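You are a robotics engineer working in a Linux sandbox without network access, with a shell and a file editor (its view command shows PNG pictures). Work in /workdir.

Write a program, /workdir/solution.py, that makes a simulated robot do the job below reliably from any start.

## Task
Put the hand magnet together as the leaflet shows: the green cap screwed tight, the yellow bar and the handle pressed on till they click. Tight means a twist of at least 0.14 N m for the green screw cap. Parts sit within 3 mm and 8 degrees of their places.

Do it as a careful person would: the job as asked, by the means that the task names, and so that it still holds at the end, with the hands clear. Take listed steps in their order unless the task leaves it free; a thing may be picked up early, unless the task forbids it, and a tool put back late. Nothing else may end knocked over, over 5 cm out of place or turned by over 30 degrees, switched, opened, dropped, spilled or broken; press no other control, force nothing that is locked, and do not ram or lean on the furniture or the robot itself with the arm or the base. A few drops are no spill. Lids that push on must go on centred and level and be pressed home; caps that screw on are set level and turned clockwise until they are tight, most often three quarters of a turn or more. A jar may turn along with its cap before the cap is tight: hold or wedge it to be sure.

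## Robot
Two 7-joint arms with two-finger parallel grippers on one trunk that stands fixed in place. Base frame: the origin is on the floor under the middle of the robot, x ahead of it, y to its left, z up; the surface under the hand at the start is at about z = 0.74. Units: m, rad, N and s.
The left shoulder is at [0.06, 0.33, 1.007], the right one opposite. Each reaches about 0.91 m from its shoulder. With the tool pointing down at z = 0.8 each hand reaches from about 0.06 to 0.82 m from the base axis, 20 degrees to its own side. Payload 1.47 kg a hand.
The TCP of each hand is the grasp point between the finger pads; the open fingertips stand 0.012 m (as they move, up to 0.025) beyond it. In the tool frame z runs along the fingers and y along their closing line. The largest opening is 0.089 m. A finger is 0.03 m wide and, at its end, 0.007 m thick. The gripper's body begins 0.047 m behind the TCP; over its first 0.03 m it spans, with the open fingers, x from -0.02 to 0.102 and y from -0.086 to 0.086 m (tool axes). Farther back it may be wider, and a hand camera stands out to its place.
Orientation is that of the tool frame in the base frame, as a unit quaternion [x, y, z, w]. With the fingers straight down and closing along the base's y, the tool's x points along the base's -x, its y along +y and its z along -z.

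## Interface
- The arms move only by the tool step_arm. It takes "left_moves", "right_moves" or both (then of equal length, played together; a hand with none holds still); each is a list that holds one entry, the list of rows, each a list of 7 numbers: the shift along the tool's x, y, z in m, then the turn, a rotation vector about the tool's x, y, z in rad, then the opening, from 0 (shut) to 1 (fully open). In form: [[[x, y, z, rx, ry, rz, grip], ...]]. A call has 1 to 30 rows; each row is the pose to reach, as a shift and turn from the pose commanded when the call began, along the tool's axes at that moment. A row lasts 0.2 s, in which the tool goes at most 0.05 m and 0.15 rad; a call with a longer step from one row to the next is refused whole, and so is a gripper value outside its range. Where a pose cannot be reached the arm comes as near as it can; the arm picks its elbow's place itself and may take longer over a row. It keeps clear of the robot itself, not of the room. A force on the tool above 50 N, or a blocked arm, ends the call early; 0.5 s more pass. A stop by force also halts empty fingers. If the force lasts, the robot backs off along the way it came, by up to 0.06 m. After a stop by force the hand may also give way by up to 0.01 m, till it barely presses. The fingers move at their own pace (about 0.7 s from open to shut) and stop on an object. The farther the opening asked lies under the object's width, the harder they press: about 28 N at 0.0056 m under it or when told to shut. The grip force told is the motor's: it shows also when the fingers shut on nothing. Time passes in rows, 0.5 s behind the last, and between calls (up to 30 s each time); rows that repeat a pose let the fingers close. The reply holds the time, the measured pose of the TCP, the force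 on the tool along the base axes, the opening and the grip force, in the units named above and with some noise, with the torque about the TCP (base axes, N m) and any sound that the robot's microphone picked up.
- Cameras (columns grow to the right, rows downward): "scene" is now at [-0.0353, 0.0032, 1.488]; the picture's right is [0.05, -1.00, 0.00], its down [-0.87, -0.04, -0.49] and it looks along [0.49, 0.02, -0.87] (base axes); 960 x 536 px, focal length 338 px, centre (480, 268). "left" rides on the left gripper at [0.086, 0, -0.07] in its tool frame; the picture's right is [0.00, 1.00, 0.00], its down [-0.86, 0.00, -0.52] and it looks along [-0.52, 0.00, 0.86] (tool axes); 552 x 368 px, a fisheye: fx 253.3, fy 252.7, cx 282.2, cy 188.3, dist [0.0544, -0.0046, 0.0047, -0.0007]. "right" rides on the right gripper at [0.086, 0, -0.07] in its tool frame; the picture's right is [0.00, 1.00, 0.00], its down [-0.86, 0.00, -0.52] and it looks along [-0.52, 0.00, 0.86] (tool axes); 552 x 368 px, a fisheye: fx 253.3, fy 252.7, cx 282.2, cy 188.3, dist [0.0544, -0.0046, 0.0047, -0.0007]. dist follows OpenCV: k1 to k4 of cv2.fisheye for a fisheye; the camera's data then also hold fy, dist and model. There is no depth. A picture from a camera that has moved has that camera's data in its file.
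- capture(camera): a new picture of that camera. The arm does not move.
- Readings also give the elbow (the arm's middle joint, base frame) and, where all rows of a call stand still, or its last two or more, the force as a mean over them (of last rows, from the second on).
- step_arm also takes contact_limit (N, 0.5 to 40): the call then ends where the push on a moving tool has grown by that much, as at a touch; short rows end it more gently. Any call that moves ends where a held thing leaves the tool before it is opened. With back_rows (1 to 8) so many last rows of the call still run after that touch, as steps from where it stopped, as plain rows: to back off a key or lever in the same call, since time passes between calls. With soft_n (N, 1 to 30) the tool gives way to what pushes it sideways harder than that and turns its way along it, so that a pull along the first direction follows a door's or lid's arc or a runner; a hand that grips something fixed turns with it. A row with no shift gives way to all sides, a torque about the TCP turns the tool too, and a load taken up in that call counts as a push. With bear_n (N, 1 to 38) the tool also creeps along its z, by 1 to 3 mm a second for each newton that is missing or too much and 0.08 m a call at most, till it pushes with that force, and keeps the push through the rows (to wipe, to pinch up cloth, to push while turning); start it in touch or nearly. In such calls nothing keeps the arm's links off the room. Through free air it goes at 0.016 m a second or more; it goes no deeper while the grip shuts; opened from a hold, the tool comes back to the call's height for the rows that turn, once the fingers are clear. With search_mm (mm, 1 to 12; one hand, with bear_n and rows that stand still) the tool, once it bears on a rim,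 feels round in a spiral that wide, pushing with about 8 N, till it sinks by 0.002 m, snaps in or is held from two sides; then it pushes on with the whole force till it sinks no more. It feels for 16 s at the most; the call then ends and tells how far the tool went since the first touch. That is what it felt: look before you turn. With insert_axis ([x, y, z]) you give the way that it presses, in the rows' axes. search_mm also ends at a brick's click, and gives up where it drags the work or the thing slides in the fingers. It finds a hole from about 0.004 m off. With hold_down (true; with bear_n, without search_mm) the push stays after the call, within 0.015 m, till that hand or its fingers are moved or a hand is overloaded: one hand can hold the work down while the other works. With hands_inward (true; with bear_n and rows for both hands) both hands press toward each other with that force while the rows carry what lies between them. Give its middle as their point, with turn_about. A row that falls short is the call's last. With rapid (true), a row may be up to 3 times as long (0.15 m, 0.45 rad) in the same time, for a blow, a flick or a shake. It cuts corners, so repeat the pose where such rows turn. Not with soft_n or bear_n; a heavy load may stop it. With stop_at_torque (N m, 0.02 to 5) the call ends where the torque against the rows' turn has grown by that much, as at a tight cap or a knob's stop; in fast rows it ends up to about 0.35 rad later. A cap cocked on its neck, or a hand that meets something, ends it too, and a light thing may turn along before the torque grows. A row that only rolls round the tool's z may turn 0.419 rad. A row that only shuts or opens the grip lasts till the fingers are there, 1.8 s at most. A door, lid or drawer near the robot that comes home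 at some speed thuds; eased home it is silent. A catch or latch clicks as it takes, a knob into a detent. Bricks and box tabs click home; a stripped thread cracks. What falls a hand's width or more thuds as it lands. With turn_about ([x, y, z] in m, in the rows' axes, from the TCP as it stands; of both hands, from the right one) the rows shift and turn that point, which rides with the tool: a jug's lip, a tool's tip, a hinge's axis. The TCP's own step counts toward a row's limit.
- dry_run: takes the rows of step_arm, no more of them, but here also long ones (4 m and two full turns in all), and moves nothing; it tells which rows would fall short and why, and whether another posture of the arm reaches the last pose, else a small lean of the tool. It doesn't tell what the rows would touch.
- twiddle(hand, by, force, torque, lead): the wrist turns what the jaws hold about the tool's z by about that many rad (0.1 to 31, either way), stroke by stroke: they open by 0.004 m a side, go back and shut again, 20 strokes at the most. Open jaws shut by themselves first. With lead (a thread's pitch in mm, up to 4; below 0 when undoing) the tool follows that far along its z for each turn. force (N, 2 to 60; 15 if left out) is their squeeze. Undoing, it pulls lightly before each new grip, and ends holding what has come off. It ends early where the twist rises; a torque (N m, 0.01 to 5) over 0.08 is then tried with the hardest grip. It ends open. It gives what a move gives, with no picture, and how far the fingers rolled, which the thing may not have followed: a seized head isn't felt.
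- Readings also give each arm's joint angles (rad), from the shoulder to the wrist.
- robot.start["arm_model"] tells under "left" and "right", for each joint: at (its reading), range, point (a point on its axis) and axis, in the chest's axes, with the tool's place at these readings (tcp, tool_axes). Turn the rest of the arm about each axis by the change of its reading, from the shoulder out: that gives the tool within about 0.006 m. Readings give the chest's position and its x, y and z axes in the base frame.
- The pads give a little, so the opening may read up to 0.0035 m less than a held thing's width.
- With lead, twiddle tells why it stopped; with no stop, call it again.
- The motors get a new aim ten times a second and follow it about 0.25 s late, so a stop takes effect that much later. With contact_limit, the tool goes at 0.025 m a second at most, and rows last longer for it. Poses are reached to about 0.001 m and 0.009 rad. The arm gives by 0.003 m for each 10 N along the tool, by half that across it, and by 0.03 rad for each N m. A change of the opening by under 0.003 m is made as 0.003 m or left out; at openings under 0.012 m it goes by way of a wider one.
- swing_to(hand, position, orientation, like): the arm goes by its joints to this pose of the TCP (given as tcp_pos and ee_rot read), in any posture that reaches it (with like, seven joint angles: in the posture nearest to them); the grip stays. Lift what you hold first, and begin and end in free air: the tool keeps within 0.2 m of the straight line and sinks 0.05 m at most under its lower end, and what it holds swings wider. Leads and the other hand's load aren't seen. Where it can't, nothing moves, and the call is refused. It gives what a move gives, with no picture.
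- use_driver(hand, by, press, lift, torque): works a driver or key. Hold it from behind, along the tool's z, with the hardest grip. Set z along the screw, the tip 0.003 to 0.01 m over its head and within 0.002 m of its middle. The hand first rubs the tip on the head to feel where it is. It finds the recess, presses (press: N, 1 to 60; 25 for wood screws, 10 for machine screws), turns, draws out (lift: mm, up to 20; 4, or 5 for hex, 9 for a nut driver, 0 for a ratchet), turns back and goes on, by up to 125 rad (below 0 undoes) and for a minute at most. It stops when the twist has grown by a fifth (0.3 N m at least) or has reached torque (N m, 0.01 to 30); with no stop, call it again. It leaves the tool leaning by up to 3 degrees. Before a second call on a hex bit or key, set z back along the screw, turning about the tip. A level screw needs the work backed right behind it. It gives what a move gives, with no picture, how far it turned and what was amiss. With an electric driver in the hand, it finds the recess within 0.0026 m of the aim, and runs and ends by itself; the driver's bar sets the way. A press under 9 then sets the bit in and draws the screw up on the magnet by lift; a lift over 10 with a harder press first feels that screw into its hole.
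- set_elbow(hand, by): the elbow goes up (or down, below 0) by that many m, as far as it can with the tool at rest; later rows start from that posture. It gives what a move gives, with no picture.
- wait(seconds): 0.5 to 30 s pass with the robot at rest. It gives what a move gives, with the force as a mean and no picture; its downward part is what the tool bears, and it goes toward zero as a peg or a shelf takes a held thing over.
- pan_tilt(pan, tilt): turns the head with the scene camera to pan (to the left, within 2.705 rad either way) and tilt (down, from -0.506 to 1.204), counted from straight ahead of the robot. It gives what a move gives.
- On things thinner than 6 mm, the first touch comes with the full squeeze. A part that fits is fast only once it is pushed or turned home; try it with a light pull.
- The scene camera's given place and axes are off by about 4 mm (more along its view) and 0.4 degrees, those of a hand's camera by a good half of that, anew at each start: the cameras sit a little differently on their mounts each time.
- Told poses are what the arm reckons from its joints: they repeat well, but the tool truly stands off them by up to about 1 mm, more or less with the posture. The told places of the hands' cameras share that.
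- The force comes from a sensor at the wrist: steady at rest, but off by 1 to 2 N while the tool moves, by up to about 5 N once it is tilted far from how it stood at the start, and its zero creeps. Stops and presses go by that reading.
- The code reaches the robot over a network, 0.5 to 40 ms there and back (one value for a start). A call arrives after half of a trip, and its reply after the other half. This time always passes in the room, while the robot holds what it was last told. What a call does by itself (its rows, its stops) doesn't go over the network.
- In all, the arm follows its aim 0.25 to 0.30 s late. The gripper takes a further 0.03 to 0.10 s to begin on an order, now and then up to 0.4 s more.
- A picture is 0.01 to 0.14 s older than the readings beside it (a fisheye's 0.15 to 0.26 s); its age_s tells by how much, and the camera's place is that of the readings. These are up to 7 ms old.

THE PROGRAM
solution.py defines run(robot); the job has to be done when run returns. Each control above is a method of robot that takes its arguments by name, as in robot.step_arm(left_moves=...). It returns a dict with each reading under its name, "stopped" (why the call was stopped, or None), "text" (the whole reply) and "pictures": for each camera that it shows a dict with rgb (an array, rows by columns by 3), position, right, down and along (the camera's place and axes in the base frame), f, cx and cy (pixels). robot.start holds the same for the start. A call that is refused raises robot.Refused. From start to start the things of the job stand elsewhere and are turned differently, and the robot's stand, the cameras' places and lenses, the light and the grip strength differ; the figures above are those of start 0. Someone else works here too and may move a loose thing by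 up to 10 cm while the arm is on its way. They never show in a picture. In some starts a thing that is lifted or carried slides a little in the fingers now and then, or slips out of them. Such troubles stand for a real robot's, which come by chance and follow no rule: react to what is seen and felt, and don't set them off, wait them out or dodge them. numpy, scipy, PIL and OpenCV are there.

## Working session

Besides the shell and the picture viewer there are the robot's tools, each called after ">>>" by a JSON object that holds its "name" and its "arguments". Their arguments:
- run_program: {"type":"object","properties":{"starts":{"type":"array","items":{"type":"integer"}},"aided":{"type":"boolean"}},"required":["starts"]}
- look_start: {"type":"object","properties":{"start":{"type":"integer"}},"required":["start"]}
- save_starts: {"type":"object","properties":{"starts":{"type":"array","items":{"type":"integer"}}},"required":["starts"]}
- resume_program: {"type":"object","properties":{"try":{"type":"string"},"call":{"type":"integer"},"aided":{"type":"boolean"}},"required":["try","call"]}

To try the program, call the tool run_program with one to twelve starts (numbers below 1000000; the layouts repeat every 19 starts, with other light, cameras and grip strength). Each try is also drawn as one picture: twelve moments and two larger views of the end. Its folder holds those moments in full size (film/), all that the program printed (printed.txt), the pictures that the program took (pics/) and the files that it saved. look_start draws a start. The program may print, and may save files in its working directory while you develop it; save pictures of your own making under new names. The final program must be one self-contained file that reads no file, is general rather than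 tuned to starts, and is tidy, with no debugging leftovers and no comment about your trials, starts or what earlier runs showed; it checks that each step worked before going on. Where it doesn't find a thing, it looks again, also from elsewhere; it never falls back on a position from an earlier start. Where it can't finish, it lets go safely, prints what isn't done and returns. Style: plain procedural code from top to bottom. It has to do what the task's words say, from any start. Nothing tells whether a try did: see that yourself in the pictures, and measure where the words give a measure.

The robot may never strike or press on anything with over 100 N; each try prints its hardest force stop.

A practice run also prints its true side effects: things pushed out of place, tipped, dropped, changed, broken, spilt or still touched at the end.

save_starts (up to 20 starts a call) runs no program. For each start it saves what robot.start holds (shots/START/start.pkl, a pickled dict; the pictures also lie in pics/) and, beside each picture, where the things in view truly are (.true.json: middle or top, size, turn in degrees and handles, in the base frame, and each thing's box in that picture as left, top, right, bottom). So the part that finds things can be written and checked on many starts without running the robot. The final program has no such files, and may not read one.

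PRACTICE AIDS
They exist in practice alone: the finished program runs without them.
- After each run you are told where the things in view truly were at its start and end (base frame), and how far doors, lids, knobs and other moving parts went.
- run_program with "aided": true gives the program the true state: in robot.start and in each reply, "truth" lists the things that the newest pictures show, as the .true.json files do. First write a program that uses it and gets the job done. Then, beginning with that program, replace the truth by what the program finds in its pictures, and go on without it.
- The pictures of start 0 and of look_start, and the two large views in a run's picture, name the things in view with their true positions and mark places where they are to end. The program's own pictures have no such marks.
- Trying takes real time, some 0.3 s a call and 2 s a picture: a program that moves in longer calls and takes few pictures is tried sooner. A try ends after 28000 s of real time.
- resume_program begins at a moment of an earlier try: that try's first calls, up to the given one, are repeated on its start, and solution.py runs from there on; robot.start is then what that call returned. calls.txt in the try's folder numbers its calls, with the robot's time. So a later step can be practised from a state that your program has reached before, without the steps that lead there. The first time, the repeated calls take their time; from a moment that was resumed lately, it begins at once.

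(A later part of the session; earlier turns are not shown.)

```bash
cd /workdir && cat src/30_vision.py
```

```text
# ---------------------------------------------------------------- pictures

def project(view, points):
    """Pixel columns and rows of points in the base frame."""
    x, y, z = np.moveaxis((points - view["pose"][:3, 3]) @ view["pose"][:3, :3], -1, 0)
    scale = 1 / np.maximum(z, 1e-3)
    if view["dist"] is not None:
        radius = np.hypot(x, y) + 1e-12
        angle = np.arctan2(radius, z)
        scale = angle * np.polyval([*view["dist"][::-1], 1], np.minimum(angle, 1.5) ** 2) / radius
    return np.stack([x * scale, y * scale], -1) * view["focal"] + view["centre"]


def sample(image, pixels):
    pixels = np.float32(pixels)
    return cv2.remap(image, pixels[..., 0], pixels[..., 1], cv2.INTER_LINEAR)


def make_view(picture, tool=None, width=None, fix=np.eye(4)):
    """A picture with its camera, its colour gradients and the mask of what it shows of the bench."""
    camera = frame(*(picture[key] for key in ("right", "down", "along", "position")))
    camera = pose(camera[:3, 3], turn_of(camera))
    rgb = cv2.GaussianBlur(np.float32(picture["rgb"]), (0, 0), 0.6)
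    level = cv2.GaussianBlur(rgb.mean(2), (0, 0), 3)[..., None] + 40
    view = dict(pose=camera @ fix, rgb=rgb, dist=picture.get("dist"),
                focal=np.array([picture["f"], picture.get("fy", picture["f"])]),
                centre=np.array([picture["cx"], picture["cy"]]),
                gx=cv2.Scharr(rgb, -1, 1, 0) / 32 / level, gy=cv2.Scharr(rgb, -1, 0, 1) / 32 / level)
    free = np.zeros(rgb.shape[:2], np.float32)
    free[3:-3, 3:-3] = 1
    if tool is not None:
        rows, columns = np.indices(free.shape)
        free *= np.hypot(columns - picture["cx"], rows - picture["cy"]) < 1.1 * picture["f"]
        for solid in placed(fingers(width) + hand_body(width)[:3], tool):
            hull = cv2.convexHull(np.int32(project(view, skin([solid], 0.01)).round()))
            cv2.fillConvexPoly(free, hull, 0)
    view["free"] = cv2.erode(free, np.ones((7, 7)))
    return view


def visible_edges(edges, distance, eye):
    """Those points of an outline that are seen from the eye, with their directions."""
    points, along, radius = edges[:, :3], edges[:, 3:6], edges[:, 6:]
    away = points - eye
    away -= along * (away * along).sum(1, keepdims=True)
    sine = np.minimum(abs(radius) / np.linalg.norm(away, axis=1, keepdims=True), 1)
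    away = unit(away)
    points = points + radius * np.sqrt(1 - sine ** 2) * np.cross(along, away) - abs(radius) * sine * away
    ray, travelled, seen = unit(eye - points), np.zeros(len(points)), np.ones(len(points), bool)
    for step in 0.0007 * 1.25 ** np.arange(15):
        gap = distance(points + ray * travelled[:, None])
        seen &= gap > -0.0002
        travelled += np.maximum(gap, step)
    return points[seen], along[seen]


def match_edges(view, points, along, reach):
    """For edge points of a model: how their pixels move across the edge when they move, how
    many pixels off the picture's edge lies, and how well it matches (0 to 1)."""
    pixels = project(view, points)
    slope = (project(view, points[:, None] + 1e-4 * np.eye(3)) - pixels[:, None]) / 1e-4
    tangent = unit((slope * along[..., None]).sum(1))
    normal = tangent[:, ::-1] * [1, -1]
    offsets = np.arange(-2.5 * reach - 1, 2.5 * reach + 1.1, 0.5)
    line = pixels[:, None] + offsets[:, None] * normal[:, None]
    gx, gy = sample(view["gx"], line), sample(view["gy"], line)
    nx, ny = np.float32(normal.T)[..., None, None]
    across = np.sqrt(((gx * nx + gy * ny) ** 2).sum(2))
    strength = np.maximum(across - np.sqrt(((gx * ny - gy * nx) ** 2).sum(2)), 0)[:, 1:-1] ** 2
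    before, here, after = across[:, :-2], across[:, 1:-1], across[:, 2:]
    offsets = offsets[1:-1] + 0.25 * (after - before) / np.maximum(2 * here - before - after, 1e-6)
    match = (strength / (strength + 0.04 ** 2) * ((here > before) & (here >= after))
             * np.exp(-0.5 * (offsets / reach) ** 2))
    best = np.arange(len(points)), match.argmax(1)
    return (slope * normal[:, None]).sum(2), np.where(match[best] > 0, offsets[best], 0), match[best]


def in_sight(view, model, T, cover=()):
    """The model's edge points that this view shows when it stands at T, in the model's frame."""
    eye = carry(np.linalg.inv(T), view["pose"][:3, 3])
    solids = model["solids"] + placed(cover, np.linalg.inv(T))
    points, along = visible_edges(model["edges"], distance_to(solids), eye)
    free = sample(view["free"], project(view, carry(T, points))[None])[0] > 0.5 if len(points) else []
    return points[free], along[free]


def edge_equations(view, points, along, reach):
    """Weighted rows that tie a shift and a turn about the base origin to the edges' offsets."""
    if not len(points):
        return np.zeros((0, 6)), np.zeros(0)
    slope, offset, match = match_edges(view, points, along, reach)
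    weight = np.sqrt(match)
    return np.c_[slope, np.cross(points, slope)] * weight[:, None], offset * weight


def about(T):
    """Turns a shift and turn along T's own axes into one about the base origin."""
    R = T[:3, :3]
    return np.block([[R, np.cross(T[:3, 3], R.T).T], [np.zeros((3, 3)), R]])


def fit(model, T, views, reaches=(3, 2, 1.5, 1, 1), slack=(0.01,) * 3 + (0.2,) * 3, cover=()):
    """The pose near T at which the model's edges lie on those of the pictures. slack is how
    far it may be expected to shift along and turn about its own axes."""
    stiffness, moved = np.diag(1 / np.square(slack)), np.zeros(6)
    for reach in reaches:
        seen = [(view, *in_sight(view, model, T, cover)) for view in views]
        for _ in range(2):
            rows = [edge_equations(view, carry(T, points), along @ T[:3, :3].T, reach)
                    for view, points, along in seen]
            A, b = np.vstack([A for A, _ in rows]) @ about(T), np.concatenate([b for _, b in rows])
            step = np.linalg.solve(A.T @ A + stiffness, A.T @ b - stiffness @ moved)
            T, moved = T @ pose(step[:3], step[3:]), moved + step
    return T


def calibrate(board, views, pivot):
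    """Fits the board's pose and the error in a camera's mounting to views taken while the
    hand turned about the upright through the pivot."""
    stiffness = np.diag(1 / np.square([0.01, 0.01, 1e-5, 0.003, 0.003, 0.05] + [0.003] * 3 + [0.005] * 3))
    fix = np.eye(4)
    for reach in np.repeat((10, 7, 5, 3, 2, 1.5, 1), 3):
        H, g = stiffness.copy(), -stiffness @ np.r_[np.zeros(6), fix[:3, 3], turn_of(fix)]
        for view in views:
            view = dict(view, pose=view["pose"] @ fix)
            points, along = in_sight(view, MODELS["board"], board)
            A, b = edge_equations(view, carry(board, points), along @ board[:3, :3].T, reach)
            A = np.c_[A @ about(pose(pivot)), -A @ about(view["pose"])]
            H, g = H + A.T @ A, g + A.T @ b
        step = np.linalg.solve(H, g)
        board, fix = pose(pivot + step[:3], step[3:6]) @ pose(-pivot) @ board, fix @ pose(step[6:9], step[9:])
    return board, fix


def edge_score(model, T, views, cover=()):
    """The share of the model's visible outline that the pictures bear out."""
    matches = [np.zeros(10)]
    for view in views:
        points, along = in_sight(view, model, T, cover)
        if len(points):
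            matches.append(match_edges(view, carry(T, points), along @ T[:3, :3].T, 1)[2])
    return np.concatenate(matches).mean()


def ramp(x, start, end):
    return np.clip((x - start) / (end - start), 0, 1)


def add_colours(view, board):
    """Maps of how much each pixel has each part's colour, judged against the board's wood."""
    pixels = project(view, carry(board, skin([box((-110, -270, 0), (110, 270, 0))], 0.01)))[None]
    shown = sample(view["free"], pixels) > 0.5
    wood = np.median(sample(view["rgb"], pixels)[shown], 0) if shown.sum() > 50 else (158, 130, 92)
    red, light, blue = np.moveaxis(np.log((view["rgb"] + 4) / (np.float32(wood) + 4)), -1, 0)
    around = np.float32(cv2.medianBlur(np.uint8(view["rgb"]), 61))
    change = np.log((view["rgb"] + 4) / (around + 4))
    green = ramp(red - light, -0.35, -0.55)
    grey = ramp(blue - light, 0.08, 0.2) * (1 - green)
    odd = ramp(np.linalg.norm(change, axis=2), 0.08, 0.25)
    view["colours"] = dict(green=green, yellow=ramp(blue - light, -0.2, -0.45),
                           dark=grey * ramp(light, -0.15, -0.4), grey=grey * odd,
                           light=grey * odd * ramp(light, -0.2, 0.15))


def uncovered(view, solids):
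    """The mask of what a view shows beside these solids."""
    mask = view["free"].copy()
    for solid in solids:
        if solid.get("ground"):
            continue
        points = skin([solid], 0.01)
        if ((points - view["pose"][:3, 3]) @ view["pose"][:3, 2]).min() > 0:
            cv2.fillConvexPoly(mask, cv2.convexHull(np.int32(project(view, points).round())), 0)
    return cv2.erode(mask, np.ones((3, 3)))


def colour_share(layers, points):
    """The mean of a colour map over the views that show each point."""
    total = sum(sample(layer, project(view, points)) for view, layer in layers)
    return total[..., 0] / (total[..., 1] + 0.2)


def colour_layers(model, views, cover):
    masks = [uncovered(view, cover) for view in views]
    return [(view, np.dstack([view["colours"][model["colour"]] * mask, mask])) for view, mask in zip(views, masks)]


def judge(model, T, layers, cover):
    """How well a part at T agrees with the pictures' edges and colours, and whether it could rest there."""
    gap = distance_to(cover)(carry(T, model["skin"])).min()
    tint = colour_share(layers, carry(T, model["core"])[None]).mean()
    return (edge_score(model, T, [view for view, _ in layers], cover) * ramp(tint, 0, model["tint"])
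            * ramp(gap, -0.008, -0.002) * ramp(gap, 0.009, 0.003))


def polish(model, T, layers, cover, rounds):
    """Fits a part from T and from poses scattered round the best so far; gives score and pose."""
    views, random = [view for view, _ in layers], np.random.default_rng(0)
    swing = min(0.25, 0.012 / np.linalg.norm(model["skin"] - model["middle"], axis=1).max())
    best, start = (0.0, T), T
    for _ in range(rounds):
        T = fit(model, start, views, (4, 3, 2, 1.5, 1), cover=cover)
        best = max(best, (judge(model, T, layers, cover), T), key=first)
        start = (best[1] @ pose(model["middle"] + random.normal(0, 0.002, 3), random.normal(0, swing, 3))
                 @ pose(-model["middle"]))
    return best


def best_layers(layers, point):
    """The nearest few of the views that show this point."""
    return sorted(layers, key=lambda layer: np.linalg.norm(layer[0]["pose"][:3, 3] - point)
                  - sample(layer[1], project(layer[0], point)[None, None])[0, 0, 1])[:4]


def search(model, views, spots, cover):
    """Looks for a part over a grid of spots on the bench; gives score and pose of the best find."""
    layers = colour_layers(model, views, cover)
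    shares = [np.float32(colour_share(layers, spots + height * Z)) for height in (0.004, 0.014)]
    contrast = np.max([cv2.GaussianBlur(share, (0, 0), 1.5) - cv2.GaussianBlur(share, (0, 0), 8)
                       for share in shares], 0)
    finds = [(0.0, np.eye(4), layers)]
    while contrast.max() > 0.06 and len(finds) < 40:
        place = spots.reshape(-1, 3)[contrast.argmax()]
        away = np.linalg.norm(spots - place, axis=2)
        contrast[away < 0.025] = 0
        near, close, guesses = spots[away < model["size"]], best_layers(layers, place + 0.01 * Z), []
        for rest in model["rests"]:
            score = (colour_share(close, near[:, None] + carry(rest, model["core"])).mean(1)
                     - 0.5 * colour_share(close, near[:, None] + carry(rest, model["halo"])).mean(1))
            guesses.append((score.max(), pose(near[score.argmax()]) @ rest))
        guesses.sort(key=first, reverse=True)
        for _ in range(4):
            if guesses:
                T = guesses[0][1]
                finds.append((*polish(model, T, close, cover, 1), close))
                guesses = [guess for guess in guesses if guess[1][:3, 2] @ T[:3, 2] < 0.8]
    finds.sort(key=first, reverse=True)
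    return max((polish(model, T, close, cover, 6) for _, T, close in finds[:3]), key=first)


def grid(xs, ys, z):
    return np.stack(np.meshgrid(xs, ys, [z]), -1)[:, :, 0]


def board_in(view):
    """The pose of the work board in a picture of the whole bench: a patch of wood of its size."""
    spots = grid(np.arange(0.1, 1.0, 0.005), np.arange(-0.7, 0.7, 0.005), BOARD_Z)
    rgb = sample(view["rgb"], project(view, spots)) + 4
    warmth = np.log(rgb[..., 0] / rgb[..., 2])
    wood, finds = np.float32(ramp(warmth - np.percentile(warmth, 40), 0.15, 0.35)), []
    patch = grid(*[np.arange(-70, 71) * 0.005] * 2, 0)
    for heading in range(-30, 31, 2):
        beyond = (abs(carry(turned(Z, -heading), patch)) - BOARD[0]["half"])[..., :2].max(2)
        inner, rim = beyond < 0, abs(beyond - 0.015) < 0.015
        match = cv2.filter2D(wood, -1, inner / inner.sum() - rim / rim.sum())
        finds.append((match.max(), pose(spots.reshape(-1, 3)[match.argmax()]) @ turned(Z, heading)))
    return fit(MODELS["board"], max(finds, key=first)[1], [view], slack=(0.01, 0.01, 1e-6, 1e-6, 1e-6, 0.05))
```

```bash
cd /workdir && cat src/40_motion.py src/50_looking.py main_collect.py; cat dev.py
```

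```text
# ---------------------------------------------------------------- arms

FULL_OPENING = 0.0889
DOWN = turned(Y, 180)
EASY_JOINTS = np.array([0.5, -0.3, 0, 2.1, 0, 1.2, 0])
JOINT_WEIGHTS = np.array([0.3, 0.3, 1, 0.1, 0.3, 0.3, 0.02])

link = {}    # the robot and its last reply
hands = {}   # by side: the arm's model, the pose and opening last asked for, and the corrections
where = {}   # the poses of the things that have been found
fitted = []  # the parts that are on or in the can


def arm_poses(side, joints):
    """For rows of joint angles: the tool's poses, the joints' axes and points on these."""
    model = hands[side]["model"]
    T, axes, anchors = np.tile(hands[side]["chest"], (len(joints), 1, 1)), [], []
    for angles, at, axis, point in zip(joints.T, model["at"], model["axis"], model["point"]):
        step = np.tile(np.eye(4), (len(joints), 1, 1))
        step[:, :3, :3] = Rotation.from_rotvec(np.outer(angles - at, unit(np.array(axis)))).as_matrix()
        step[:, :3, 3] = point - step[:, :3, :3] @ point
        T = T @ step
        axes.append(T[:, :3, :3] @ axis)
        anchors.append(T[:, :3, :3] @ point + T[:, :3, 3])
    return T @ frame(*model["tool_axes"], model["tcp"]), np.stack(axes, 1), np.stack(anchors, 1)


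def reach_for(side, goals, joints):
    """Joint angles for each goal, found from these, and how awkward they are (huge if out of reach)."""
    low, high = np.array(hands[side]["model"]["range"]).T
    for count in range(45):
        tools, axes, anchors = arm_poses(side, joints)
        error = np.c_[goals[:, :3, 3] - tools[:, :3, 3],
                      0.3 * turn_of(goals[:, :3, :3] @ tools[:, :3, :3].transpose(0, 2, 1))]
        J = np.concatenate([np.cross(axes, tools[:, None, :3, 3] - anchors), 0.3 * axes], 2)
        cramp = np.maximum(low + 0.45 - joints, 0) - np.maximum(joints - high + 0.45, 0)
        ease = (cramp - 0.3 * JOINT_WEIGHTS * (joints - EASY_JOINTS)) * (np.arange(7) < 6) * (count < 38)
        wanted = error[..., None] - J.transpose(0, 2, 1) @ ease[..., None]
        step = (J @ np.linalg.solve(J.transpose(0, 2, 1) @ J + 1e-4 * np.eye(6), wanted))[..., 0] + ease
        joints = joints + step / np.maximum(1, abs(step).max(1, keepdims=True) / 0.4)
        joints[:, :6] = np.clip(joints[:, :6], low[:6] + 0.05, high[:6] - 0.05)
        joints[:, 6] = (joints[:, 6] + np.pi) % (2 * np.pi) - np.pi
    return joints, (np.square(joints - EASY_JOINTS) @ JOINT_WEIGHTS + 30 * np.square(cramp).sum(1)
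                    + 1e3 * (np.linalg.norm(error, axis=1) > 0.002))


def postures(side, goals):
    """The easiest joint angles for each goal, and how awkward they are."""
    seeds = [[*EASY_JOINTS[:4], *wrist, 0] for wrist in ((0, 1.2), (1.3, 1), (-1.3, 1), (0, -0.6))]
    joints, cost = reach_for(side, np.repeat(goals, 4, 0), np.tile(seeds, (len(goals), 1)))
    best = 4 * np.arange(len(goals)) + cost.reshape(-1, 4).argmin(1)
    return joints[best], cost[best]


def wound_back(side, T, span):
    """T rolled about its z so that the wrist has room for a clockwise roll by span."""
    joints = postures(side, [T])[0][0]
    return T @ pose(turn=Z * (joints[6] * hands[side]["sign"] - span / 2))


def bench(*left_out):
    """The solids of the table and of all that is known to be on it."""
    return placed(TABLE, where["board"]) + [solid for name, T in where.items() if name not in left_out
                                            for solid in placed(MODELS[name]["solids"], T)]


def obstacles(*left_out):
    return bench(*left_out) + placed(LEAFLETS, where["board"]) + TRUNK if "board" in where else TRUNK


def arm_clearance(side, joints, distance):
    """For rows of joint angles, how far forearm and wrist stay from the obstacles."""
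    tools, _, anchors = arm_poses(side, joints)
    ends = np.stack([anchors[:, 3], anchors[:, 5], tools[:, :3, 3] - 0.25 * tools[:, :3, 2]], 1)
    share = np.linspace(0, 1, 10)[:, None, None, None]
    return distance(ends[:, :2] * share + ends[:, 1:] * (1 - share)).min((0, 2)) - 0.06


def hand_skin(width):
    return np.r_[skin(fingers(width), 0.008), skin(hand_body(width) + CAMERA_BODY, 0.02)]


def command(name, **arguments):
    link["reply"] = getattr(link["robot"], name)(**arguments)
    return link["reply"]


def reading(side, key):
    return np.array(link["reply"][f"{side}_{key}"])


def told_tool(side):
    return pose(reading(side, "tcp_pos"), Rotation.from_quat(reading(side, "ee_rot")).as_rotvec())


def tool(side):
    """The tool's pose, corrected by what its camera last saw of the board."""
    return hands[side]["drift"] @ told_tool(side)


def send(side, steps, **options):
    """Plays rows of shift and turn; tells whether they ran to their end."""
    hand = hands[side]
    rows = [[*map(float, step), min(1.0, hand["width"] / FULL_OPENING)] for step in steps]
    stopped = command("step_arm", **{f"{side}_moves": [rows]}, **options)["stopped"]
    hand["aim"] = hand["aim"] @ pose(rows[-1][:3], rows[-1][3:6])
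    if stopped or "bear_n" in options or not alike(hand["aim"], told_tool(side), 0.003, 2):
        hand["aim"] = told_tool(side)
    return not stopped


def glide(side, T, pace=0.03, **options):
    """Moves the tool straight to T, by pace metres a row; tells whether it got there."""
    way = np.linalg.inv(hands[side]["drift"] @ hands[side]["aim"]) @ T
    count = int(min(30, 1 + max(np.linalg.norm(way[:3, 3]) / pace, np.linalg.norm(turn_of(way)) / 0.13)))
    steps = np.outer(np.arange(1, count + 1) / count, np.r_[way[:3, 3], turn_of(way)])
    return send(side, steps, **options) and alike(tool(side), T, 0.005, 3)


def set_fingers(side, width):
    hands[side]["width"] = width
    send(side, np.zeros((2, 6)))


def travel(side, goal, joints=None, load=np.zeros((0, 3))):
    """Takes the tool, and the points of its load, up over everything, across and down to the goal."""
    points, distance = np.r_[hand_skin(reading(side, "opening")), load], distance_to(obstacles())
    top = max([BOARD_Z + 0.07] + [carry(T, MODELS[name]["skin"])[:, 2].max() for name, T in where.items()])
    seeds = np.array([reading(side, "joint angles"), postures(side, [goal])[0][0] if joints is None else joints])
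    routes = []
    for level in top + np.array([0.03, 0.06, 0.1, 0.15]) + 0.1 * ("rod" not in where and not len(load)):
        ends = np.array([nudged(T, Z * max(0, level - carry(T, points)[:, 2].min())) for T in (tool(side), goal)])
        (begin, end), cost = reach_for(side, ends, seeds)
        for bend in (0, 0.3, 0.6):
            middle = (begin + end) / 2 * (1 - bend) + EASY_JOINTS * bend
            path = np.r_[np.linspace(begin, middle, 12), np.linspace(middle, end, 12)]
            gap = min(distance(np.array([carry(T, points) for T in arm_poses(side, path)[0]])).min(),
                      arm_clearance(side, path, distance).min())
            routes.append((min(gap, 0.02) - (cost.max() > 500), ends, [middle, end] if bend else [end]))
    _, ends, stops = max(routes, key=first)
    if not alike(ends[0], tool(side), 0.005, 3) and not glide(side, ends[0]) and link["reply"]["stopped"]:
        return False
    for joints in stops:
        T = np.linalg.inv(hands[side]["drift"]) @ ends[1] if joints is stops[-1] else arm_poses(side, joints[None])[0][0]
        command("swing_to", hand=side, position=T[:3, 3].tolist(), like=joints.tolist(),
                orientation=Rotation.from_matrix(T[:3, :3]).as_quat().tolist())
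        hands[side]["aim"] = T if alike(T, told_tool(side), 0.003, 2) else told_tool(side)
        if link["reply"]["stopped"]:
            return False
    return alike(ends[1], goal, 0.001, 1) or glide(side, goal)


def park(side):
    sign = hands[side]["sign"]
    goal = pose((0.22, 0.55 * sign, 1.02)) @ turned(Z, 90 * sign) @ DOWN
    if not alike(tool(side), goal, 0.03, 10):
        travel(side, goal)


def make_way(side):
    park("left" if side == "right" else "right")


# ---------------------------------------------------------------- looking

def take_picture(side):
    command("wait", seconds=0.5)
    picture = link["robot"].capture(camera=side)["pictures"][side]
    return picture, told_tool(side), float(reading(side, "opening"))


def registered(side, shot, cover=()):
    """The view of a hand's picture, set right by the board in it; corrects the tool's pose too."""
    view, board = make_view(*shot, hands[side]["fix"]), where["board"]
    seen = fit(MODELS["board"], board, [view], (4, 3, 2, 1.5, 1), (0.001,) * 3 + (0.003,) * 3, cover)
    hands[side]["drift"] = board @ np.linalg.inv(seen)
    view["pose"] = hands[side]["drift"] @ view["pose"]
    add_colours(view, board)
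    return view


def look(side):
    return registered(side, take_picture(side), bench("board")[1:])


def turn_and_look(side, spot):
    """Four pictures, a quarter turn apart, from over a spot on the bench."""
    make_way(side)
    set_fingers(side, 0.02)
    T = wound_back(side, pose((*spot[:2], 0.97 if "handle" in fitted else 0.93)) @ DOWN, 1.5 * np.pi)
    if not travel(side, T):
        return []
    shots = [take_picture(side)]
    for quarter in (90, 180, 270):
        glide(side, T @ turned(Z, quarter))
        shots.append(take_picture(side))
    return shots


def find_board():
    for side in hands:
        park(side)
    for pan, tilt in ((0, 1.0), (0.3, 0.85), (-0.3, 0.85), (0, 1.2)):
        command("pan_tilt", pan=pan, tilt=tilt)
        view = make_view(link["robot"].capture(camera="scene")["pictures"]["scene"])
        board = board_in(view)
        if edge_score(MODELS["board"], board, [view]) > 0.35:
            return board
    raise RuntimeError("the work board is not in sight")


def survey_board():
    """Finds board and can, calibrates both hands' cameras on them, and gives the views taken."""
    where["board"] = find_board()
    views = []
    for side, hand in hands.items():
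        hand["drift"] = np.eye(4)
        shots = turn_and_look(side, carry(where["board"], np.array([-0.05, 0.15 * hand["sign"], 0])))
        board, hand["fix"] = calibrate(where["board"], [make_view(*shot) for shot in shots], tool(side)[:3, 3])
        if not views:
            where["board"] = pose((*board[:2, 3], BOARD_Z), turn_of(board) * Z)
        views += [registered(side, shot) for shot in shots]
    where["can"] = fit(MODELS["can"], where["board"] @ CAN_SEAT, views, slack=UPRIGHT, cover=bench("can"))
    return views


UPRIGHT = (0.003, 0.003, 1e-6, 1e-6, 1e-6, 1e-6)
LOOSE = ("cap", "handle", "rod", "bar", "magnet", "buffer", "spring")


def start_up(robot):
    link.update(robot=robot, reply=robot.start)
    where.clear()
    fitted.clear()
    for side, sign in (("left", 1), ("right", -1)):
        hands[side] = dict(model=robot.start["arm_model"][side], sign=sign, aim=told_tool(side),
                           chest=frame(*robot.start["chest axes"], robot.start["chest position"]),
                           width=float(reading(side, "opening")), fix=np.eye(4), drift=np.eye(4))


def run(robot):
    import pickle
    start_up(robot)
    out=[]; real=take_picture
    def spy(side):
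        s=real(side); out.append((side,*s)); return s
    globals()['take_picture']=spy
    survey_board()
    for side in hands: park(side)
    pickle.dump(dict(shots=out,board=where['board'],can=where['can'],fix={h:hands[h]['fix'] for h in hands},scene=robot.capture(camera='scene')['pictures']['scene']),open('survey.pkl','wb'))
import glob,pickle,sys,time
exec(''.join(open(f).read() for f in sorted(glob.glob('/workdir/src/*.py'))))
np.set_printoptions(precision=2,suppress=True,linewidth=200)
def toolpose(v):
    T=np.eye(4); T[:3,:3]=Rotation.from_quat(v['quat']).as_matrix(); T[:3,3]=v['tcp']; return T
def load(s,fix=None,run='011'):
    V=pickle.load(open(f'/workdir/runs/{run}_start{s}/views.pkl','rb')); out=[]
    for v in V:
        w=make_view(v['pic']) if v['hand']=='scene' else make_view(v['pic'],toolpose(v),v['w'],fix[v['hand']] if fix else np.eye(4))
        w.update(tag=v['tag'],hand=v['hand'],raw=v); out.append(w)
    return out,{t['name']:t for v in V for t in v['truth']}
def draw(view,items,zoom=3,size=None,at=None,mask=False):
    """items: list of point arrays (base frame)"""
    px=[project(view,p) for p in items if len(p)]
    im=np.ascontiguousarray(np.uint8(view['rgb'])[:,:,::-1])
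    if mask: im[view["free"]<.5]//=2
    if size:
        c=project(view,np.array(at)) if at is not None else np.vstack(px).mean(0); o=np.round(c-size/2)
        im=cv2.warpAffine(im,np.float32([[1,0,-o[0]],[0,1,-o[1]]]),(size,size))
    else: o=np.zeros(2)
    im=cv2.resize(im,None,fx=zoom,fy=zoom,interpolation=cv2.INTER_CUBIC)
    for k,P in enumerate(px):
        for u in ((P-o+.5)*zoom-.5): cv2.circle(im,(int(round(u[0])),int(round(u[1]))),1 if zoom>2.5 else 0,[(0,0,255),(255,0,0),(255,0,255),(0,255,255)][k%4],-1)
    return im
def sheet(ims,n,name='v.png'):
    ims=list(ims)
    while len(ims)%n: ims.append(ims[0]*0)
    cv2.imwrite('/workdir/'+name,np.vstack([np.hstack(ims[i:i+n]) for i in range(0,len(ims),n)]))
def label(im,t): cv2.putText(im,t,(3,14),0,0.45,(0,0,255),1); return im
NAMES=dict(cap='green screw cap',handle='bow handle',rod='brass pull rod',bar='yellow release bar',magnet='ring magnet',buffer='buffer ring',spring='return spring',can='magnet can',board='magnet work board')
MID=dict(cap=.008,handle=.0572,rod=.052,bar=.010,magnet=.006,buffer=.0045,spring=.0165,can=.031)
def err(n,P,T):
    t=T[NAMES[n]]; e=(carry(P,MID[n]*Z)-t['centre'])*1e3; tilt=np.degrees(np.arccos(P[2,2]))
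    return e,tilt-t['tilt']
def register(v,B):
    B1=fit(MODELS['board'],B,[v],reaches=(4,3,2,1.5,1),slack=(.002,)*3+(.008,)*3)
    v['pose']=B@np.linalg.inv(B1)@v['pose']; add_colours(v,B)
```

```bash
cd /workdir && ls runs runs/012_start0 && cat runs/012_start0/calls.txt | cut -c1-160 | head -50 && cat layouts.py && python layouts.py | head -80
```

```text
runs:
002_start0
003_start0
004_start0
005_start0
006_start0
007_start0
008_start0
009_start0
010_start0
011_start0
011_start1
011_start2
011_start3
011_start4
011_start5
011_start6
011_start7
011_start8
011_start9
012_start0
012_start13
012_start4

runs/012_start0:
calls.txt
film
film.png
pics
printed.txt
solution.py
survey.pkl
1 2.5 s swing_to
2 5.4 s swing_to
3 6.5 s pan_tilt
4 6.5 s capture
5 8.2 s step_arm
6 14.2 s swing_to
7 15.2 s step_arm
8 16.2 s wait
9 16.2 s capture
10 19.3 s step_arm
11 20.3 s wait
12 20.3 s capture
13 23.5 s step_arm
14 24.5 s wait
15 24.5 s capture
16 27.7 s step_arm
17 28.7 s wait
18 28.7 s capture
19 30.3 s step_arm
20 33.0 s swing_to
21 34.6 s step_arm
22 37.5 s swing_to
23 39.2 s step_arm
24 40.2 s wait
25 40.2 s capture
26 44.2 s step_arm
27 45.2 s wait
28 45.2 s capture
29 48.4 s step_arm
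30 49.4 s wait
31 49.4 s capture
32 52.5 s step_arm
33 53.5 s wait
34 53.6 s capture
35 55.2 s step_arm
36 61.0 s swing_to
37 61.0 s capture
import json,pickle
import numpy as np
names=['magnet work board','magnet can','brass pull rod','ring magnet','buffer ring','return spring','green screw cap','yellow release bar','bow handle','hand magnet leaflet']
for s in range(19):
    d=json.load(open(f'shots/{s}/pics/000_scene.true.json'))
    st=pickle.load(open(f'shots/{s}/start.pkl','rb'))
    print('--- start',s, st['left_tcp_pos'], st['right_tcp_pos'], st['head pan, tilt'] if 'head pan, tilt' in st else '', st['chest position'], st['chest axes'][0])
    for n in names:
        for t in d['things']:
            if t['name']==n: print('  %-20s'%n,t['centre'],t['size'],t['yaw'],t['tilt'],t['foot_top_z'])
    print('  others:',[(t['name'],t['centre']) for t in d['things'] if t['name'] not in names][:4])
--- start 0 [0.353, 0.1691, 1.0955] [0.4402, -0.1413, 1.0264] [0.049, 1.056] [0.0001, 0.0001, 1.007] [1.0, 0.0004, 0.0]
  magnet work board    [0.41, 0.08, 0.754] [0.56, 0.24, 0.029] -90.0 0 [0.74, 0.769]
  magnet can           [0.44, 0.08, 0.782] [0.046, 0.046, 0.062] -90.0 0 [0.751, 0.813]
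  brass pull rod       [0.381, -0.059, 0.801] [0.039, 0.039, 0.104] 48.0 0 [0.749, 0.853]
  ring magnet          [0.27, 0.191, 0.746] [0.038, 0.038, 0.012] -127.0 0 [0.74, 0.752]
  buffer ring          [0.343, 0.323, 0.753] [0.028, 0.028, 0.009] -99.0 0 [0.749, 0.758]
  return spring        [0.397, 0.21, 0.765] [0.016, 0.015, 0.033] -88.0 0 [0.749, 0.782]
  green screw cap      [0.467, -0.111, 0.757] [0.059, 0.059, 0.016] 12.0 0 [0.749, 0.765]
  yellow release bar   [0.313, -0.111, 0.757] [0.042, 0.016, 0.02] -170.0 90 [0.749, 0.765]
  bow handle           [0.382, -0.213, 0.764] [0.076, 0.061, 0.114] -139.0 97 [0.727, 0.802]
  hand magnet leaflet  [0.712, 0.159, 0.873] [0.42, 0.193, 0.265] -100.0 0 [0.74, 1.005]
  others: [('bright steel tab', [0.575, -0.381, 0.764]), ('black plastic sleeve', [0.575, -0.417, 0.761]), ('black plastic sleeve', [0.625, -0.399, 0.761]), ('rusty reject tab', [0.575, -0.453, 0.764])]
--- start 1 [0.379, 0.2656, 1.065] [0.4548, -0.0866, 1.0513] [0.23, 1.047] [-0.0, -0.0, 1.007] [1.0, 0.0004, 0.0]
  magnet work board    [0.46, 0.08, 0.754] [0.56, 0.24, 0.029] -90.0 0 [0.74, 0.769]
  magnet can           [0.49, 0.08, 0.782] [0.046, 0.046, 0.062] -90.0 0 [0.751, 0.813]
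  brass pull rod       [0.253, 0.193, 0.745] [0.039, 0.039, 0.104] -144.0 106 [0.709, 0.781]
  ring magnet          [0.41, 0.321, 0.755] [0.038, 0.038, 0.012] 16.0 0 [0.749, 0.761]
  buffer ring          [0.506, 0.304, 0.753] [0.028, 0.028, 0.009] -158.0 0 [0.749, 0.758]
  return spring        [0.477, 0.186, 0.765] [0.016, 0.015, 0.033] -144.0 0 [0.749, 0.782]
  green screw cap      [0.336, 0.024, 0.756] [0.059, 0.059, 0.016] 44.0 17 [0.736, 0.776]
  yellow release bar   [0.361, -0.126, 0.757] [0.042, 0.016, 0.02] -109.0 90 [0.749, 0.765]
  bow handle           [0.501, -0.076, 0.769] [0.076, 0.061, 0.114] -171.0 103 [0.726, 0.811]
  hand magnet leaflet  [0.768, -0.006, 0.873] [0.42, 0.193, 0.265] -102.0 0 [0.74, 1.005]
  others: [('bright steel tab', [0.625, -0.381, 0.764])]
--- start 2 [0.4127, 0.2096, 1.0573] [0.4411, -0.1405, 1.0341] [0.236, 1.073] [-0.0, 0.0001, 1.0069] [1.0, 0.0004, 0.0]
  magnet work board    [0.41, 0.08, 0.754] [0.56, 0.24, 0.029] -90.0 0 [0.74, 0.769]
  magnet can           [0.44, 0.08, 0.782] [0.046, 0.046, 0.062] -90.0 0 [0.751, 0.813]
  brass pull rod       [0.375, 0.147, 0.801] [0.039, 0.039, 0.104] -105.0 0 [0.749, 0.853]
  ring magnet          [0.401, 0.32, 0.755] [0.038, 0.038, 0.012] 69.0 0 [0.749, 0.761]
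  buffer ring          [0.25, 0.041, 0.744] [0.028, 0.028, 0.009] -24.0 0 [0.74, 0.749]
  return spring        [0.456, 0.024, 0.765] [0.016, 0.015, 0.033] -22.0 0 [0.749, 0.782]
  green screw cap      [0.463, -0.126, 0.757] [0.059, 0.059, 0.016] -75.0 0 [0.749, 0.765]
  yellow release bar   [0.312, 0.213, 0.757] [0.042, 0.016, 0.02] 60.0 90 [0.749, 0.765]
  bow handle           [0.366, -0.05, 0.769] [0.076, 0.061, 0.114] 107.0 103 [0.726, 0.811]
  hand magnet leaflet  [0.724, 0.058, 0.873] [0.42, 0.193, 0.265] -77.0 0 [0.74, 1.005]
  others: [('bright steel tab', [0.575, -0.381, 0.764]), ('black plastic sleeve', [0.575, -0.417, 0.761]), ('black plastic sleeve', [0.625, -0.399, 0.761]), ('rusty reject tab', [0.575, -0.453, 0.764])]
--- start 3 [0.4153, 0.2035, 1.0164] [0.3716, -0.1235, 1.1003] [0.237, 1.068] [0.0002, -0.0001, 1.0071] [1.0, 0.0004, 0.0]
  magnet work board    [0.41, 0.03, 0.754] [0.56, 0.24, 0.029] -90.0 0 [0.74, 0.769]
  magnet can           [0.44, 0.03, 0.782] [0.046, 0.046, 0.062] -90.0 0 [0.751, 0.813]
  brass pull rod       [0.368, 0.4, 0.752] [0.039, 0.039, 0.104] -171.0 99 [0.717, 0.786]
  ring magnet          [0.467, 0.277, 0.755] [0.038, 0.038, 0.012] 70.0 0 [0.749, 0.761]
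  buffer ring          [0.37, 0.099, 0.753] [0.028, 0.028, 0.009] 165.0 0 [0.749, 0.758]
  return spring        [0.467, -0.032, 0.765] [0.016, 0.015, 0.033] 142.0 0 [0.749, 0.782]
  green screw cap      [0.332, 0.006, 0.757] [0.059, 0.059, 0.016] -106.0 0 [0.749, 0.765]
  yellow release bar   [0.274, -0.089, 0.748] [0.042, 0.016, 0.02] 102.0 90 [0.74, 0.756]
  bow handle           [0.45, -0.219, 0.764] [0.076, 0.061, 0.114] 10.0 108 [0.717, 0.81]
  hand magnet leaflet  [0.686, -0.025, 0.873] [0.42, 0.193, 0.265] -98.0 0 [0.74, 1.005]
  others: []
--- start 4 [0.4547, 0.2624, 1.0141] [0.4219, -0.191, 1.0633] [0.169, 0.988] [-0.0, -0.0001, 1.007] [1.0, 0.0004, 0.0]
  magnet work board    [0.51, 0.03, 0.754] [0.56, 0.24, 0.029] -90.0 0 [0.74, 0.769]
  magnet can           [0.54, 0.03, 0.782] [0.046, 0.046, 0.062] -90.0 0 [0.751, 0.813]
  brass pull rod       [0.464, -0.089, 0.801] [0.039, 0.039, 0.104] 161.0 0 [0.749, 0.853]
  ring magnet          [0.386, 0.029, 0.754] [0.038, 0.038, 0.012] -62.0 26 [0.737, 0.77]
  buffer ring          [0.355, 0.213, 0.744] [0.028, 0.028, 0.009] 175.0 0 [0.74, 0.749]
  return spring        [0.519, -0.059, 0.765] [0.016, 0.015, 0.033] 54.0 0 [0.749, 0.782]
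  green screw cap      [0.569, -0.176, 0.757] [0.059, 0.059, 0.016] -117.0 0 [0.749, 0.765]
  yellow release bar   [0.375, -0.127, 0.748] [0.042, 0.016, 0.02] 87.0 90 [0.74, 0.756]
  bow handle           [0.489, 0.14, 0.77] [0.076, 0.061, 0.114] 89.0 101 [0.728, 0.812]
  hand magnet leaflet  [0.771, 0.106, 0.873] [0.42, 0.193, 0.265] -92.0 0 [0.74, 1.005]
  others: []
--- start 5 [0.5834, 0.3223, 1.021] [0.4409, -0.1402, 1.0377] [0.038, 1.065] [0.0, -0.0002, 1.0071] [1.0, 0.0004, 0.0]
  magnet work board    [0.41, 0.03, 0.754] [0.56, 0.24, 0.029] -90.0 0 [0.74, 0.769]
  magnet can           [0.44, 0.03, 0.782] [0.046, 0.046, 0.062] -90.0 0 [0.751, 0.813]
  brass pull rod       [0.422, 0.105, 0.801] [0.039, 0.039, 0.104] 38.0 0 [0.749, 0.853]
  ring magnet          [0.419, 0.299, 0.755] [0.038, 0.038, 0.012] 132.0 0 [0.749, 0.761]
  buffer ring          [0.248, 0.18, 0.744] [0.028, 0.028, 0.009] 143.0 0 [0.74, 0.749]
  return spring        [0.267, -0.121, 0.748] [0.016, 0.015, 0.033] 91.0 90 [0.74, 0.755]
  green screw cap      [0.286, 0.059, 0.756] [0.059, 0.059, 0.016] 15.0 17 [0.738, 0.774]
  yellow release bar   [0.262, -0.042, 0.748] [0.042, 0.016, 0.02] 23.0 90 [0.74, 0.756]
  bow handle           [0.438, -0.141, 0.771] [0.076, 0.061, 0.114] -97.0 100 [0.725, 0.818]
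  hand magnet leaflet  [0.714, -0.011, 0.873] [0.42, 0.193, 0.265] -76.0 0 [0.74, 1.005]
  others: [('bright steel tab', [0.575, -0.431, 0.764]), ('black plastic sleeve', [0.575, -0.467, 0.761])]
--- start 6 [0.462, 0.0281, 1.0617] [0.4014, -0.3195, 1.0537] [-0.223, 0.944] [0.0, -0.0, 1.007] [1.0, 0.0004, 0.0]
  magnet work board    [0.51, -0.07, 0.754] [0.56, 0.24, 0.029] -90.0 0 [0.74, 0.769]
  magnet can           [0.54, -0.07, 0.782] [0.046, 0.046, 0.062] -90.0 0 [0.751, 0.813]
  brass pull rod       [0.474, -0.225, 0.801] [0.039, 0.039, 0.104] 92.0 0 [0.749, 0.853]
  ring magnet          [0.425, 0.038, 0.755] [0.038, 0.038, 0.012] -90.0 0 [0.749, 0.761]
  buffer ring          [0.507, 0.027, 0.753] [0.028, 0.028, 0.009] -108.0 0 [0.749, 0.758]
  return spring        [0.534, 0.08, 0.765] [0.016, 0.015, 0.033] -98.0 0 [0.749, 0.782]
  green screw cap      [0.547, -0.295, 0.757] [0.059, 0.059, 0.016] 121.0 0 [0.749, 0.765]Traceback (most recent call last):
  File "/workdir/layouts.py", line 10, in <module>
    if t['name']==n: print('  %-20s'%n,t['centre'],t['size'],t['yaw'],t['tilt'],t['foot_top_z'])
                     ~~~~~^^^^^^^^^^^^^^^^^^^^^^^^^^^^^^^^^^^^^^^^^^^^^^^^^^^^^^^^^^^^^^^^^^^^^^
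BrokenPipeError: [Errno 32] Broken pipe
```

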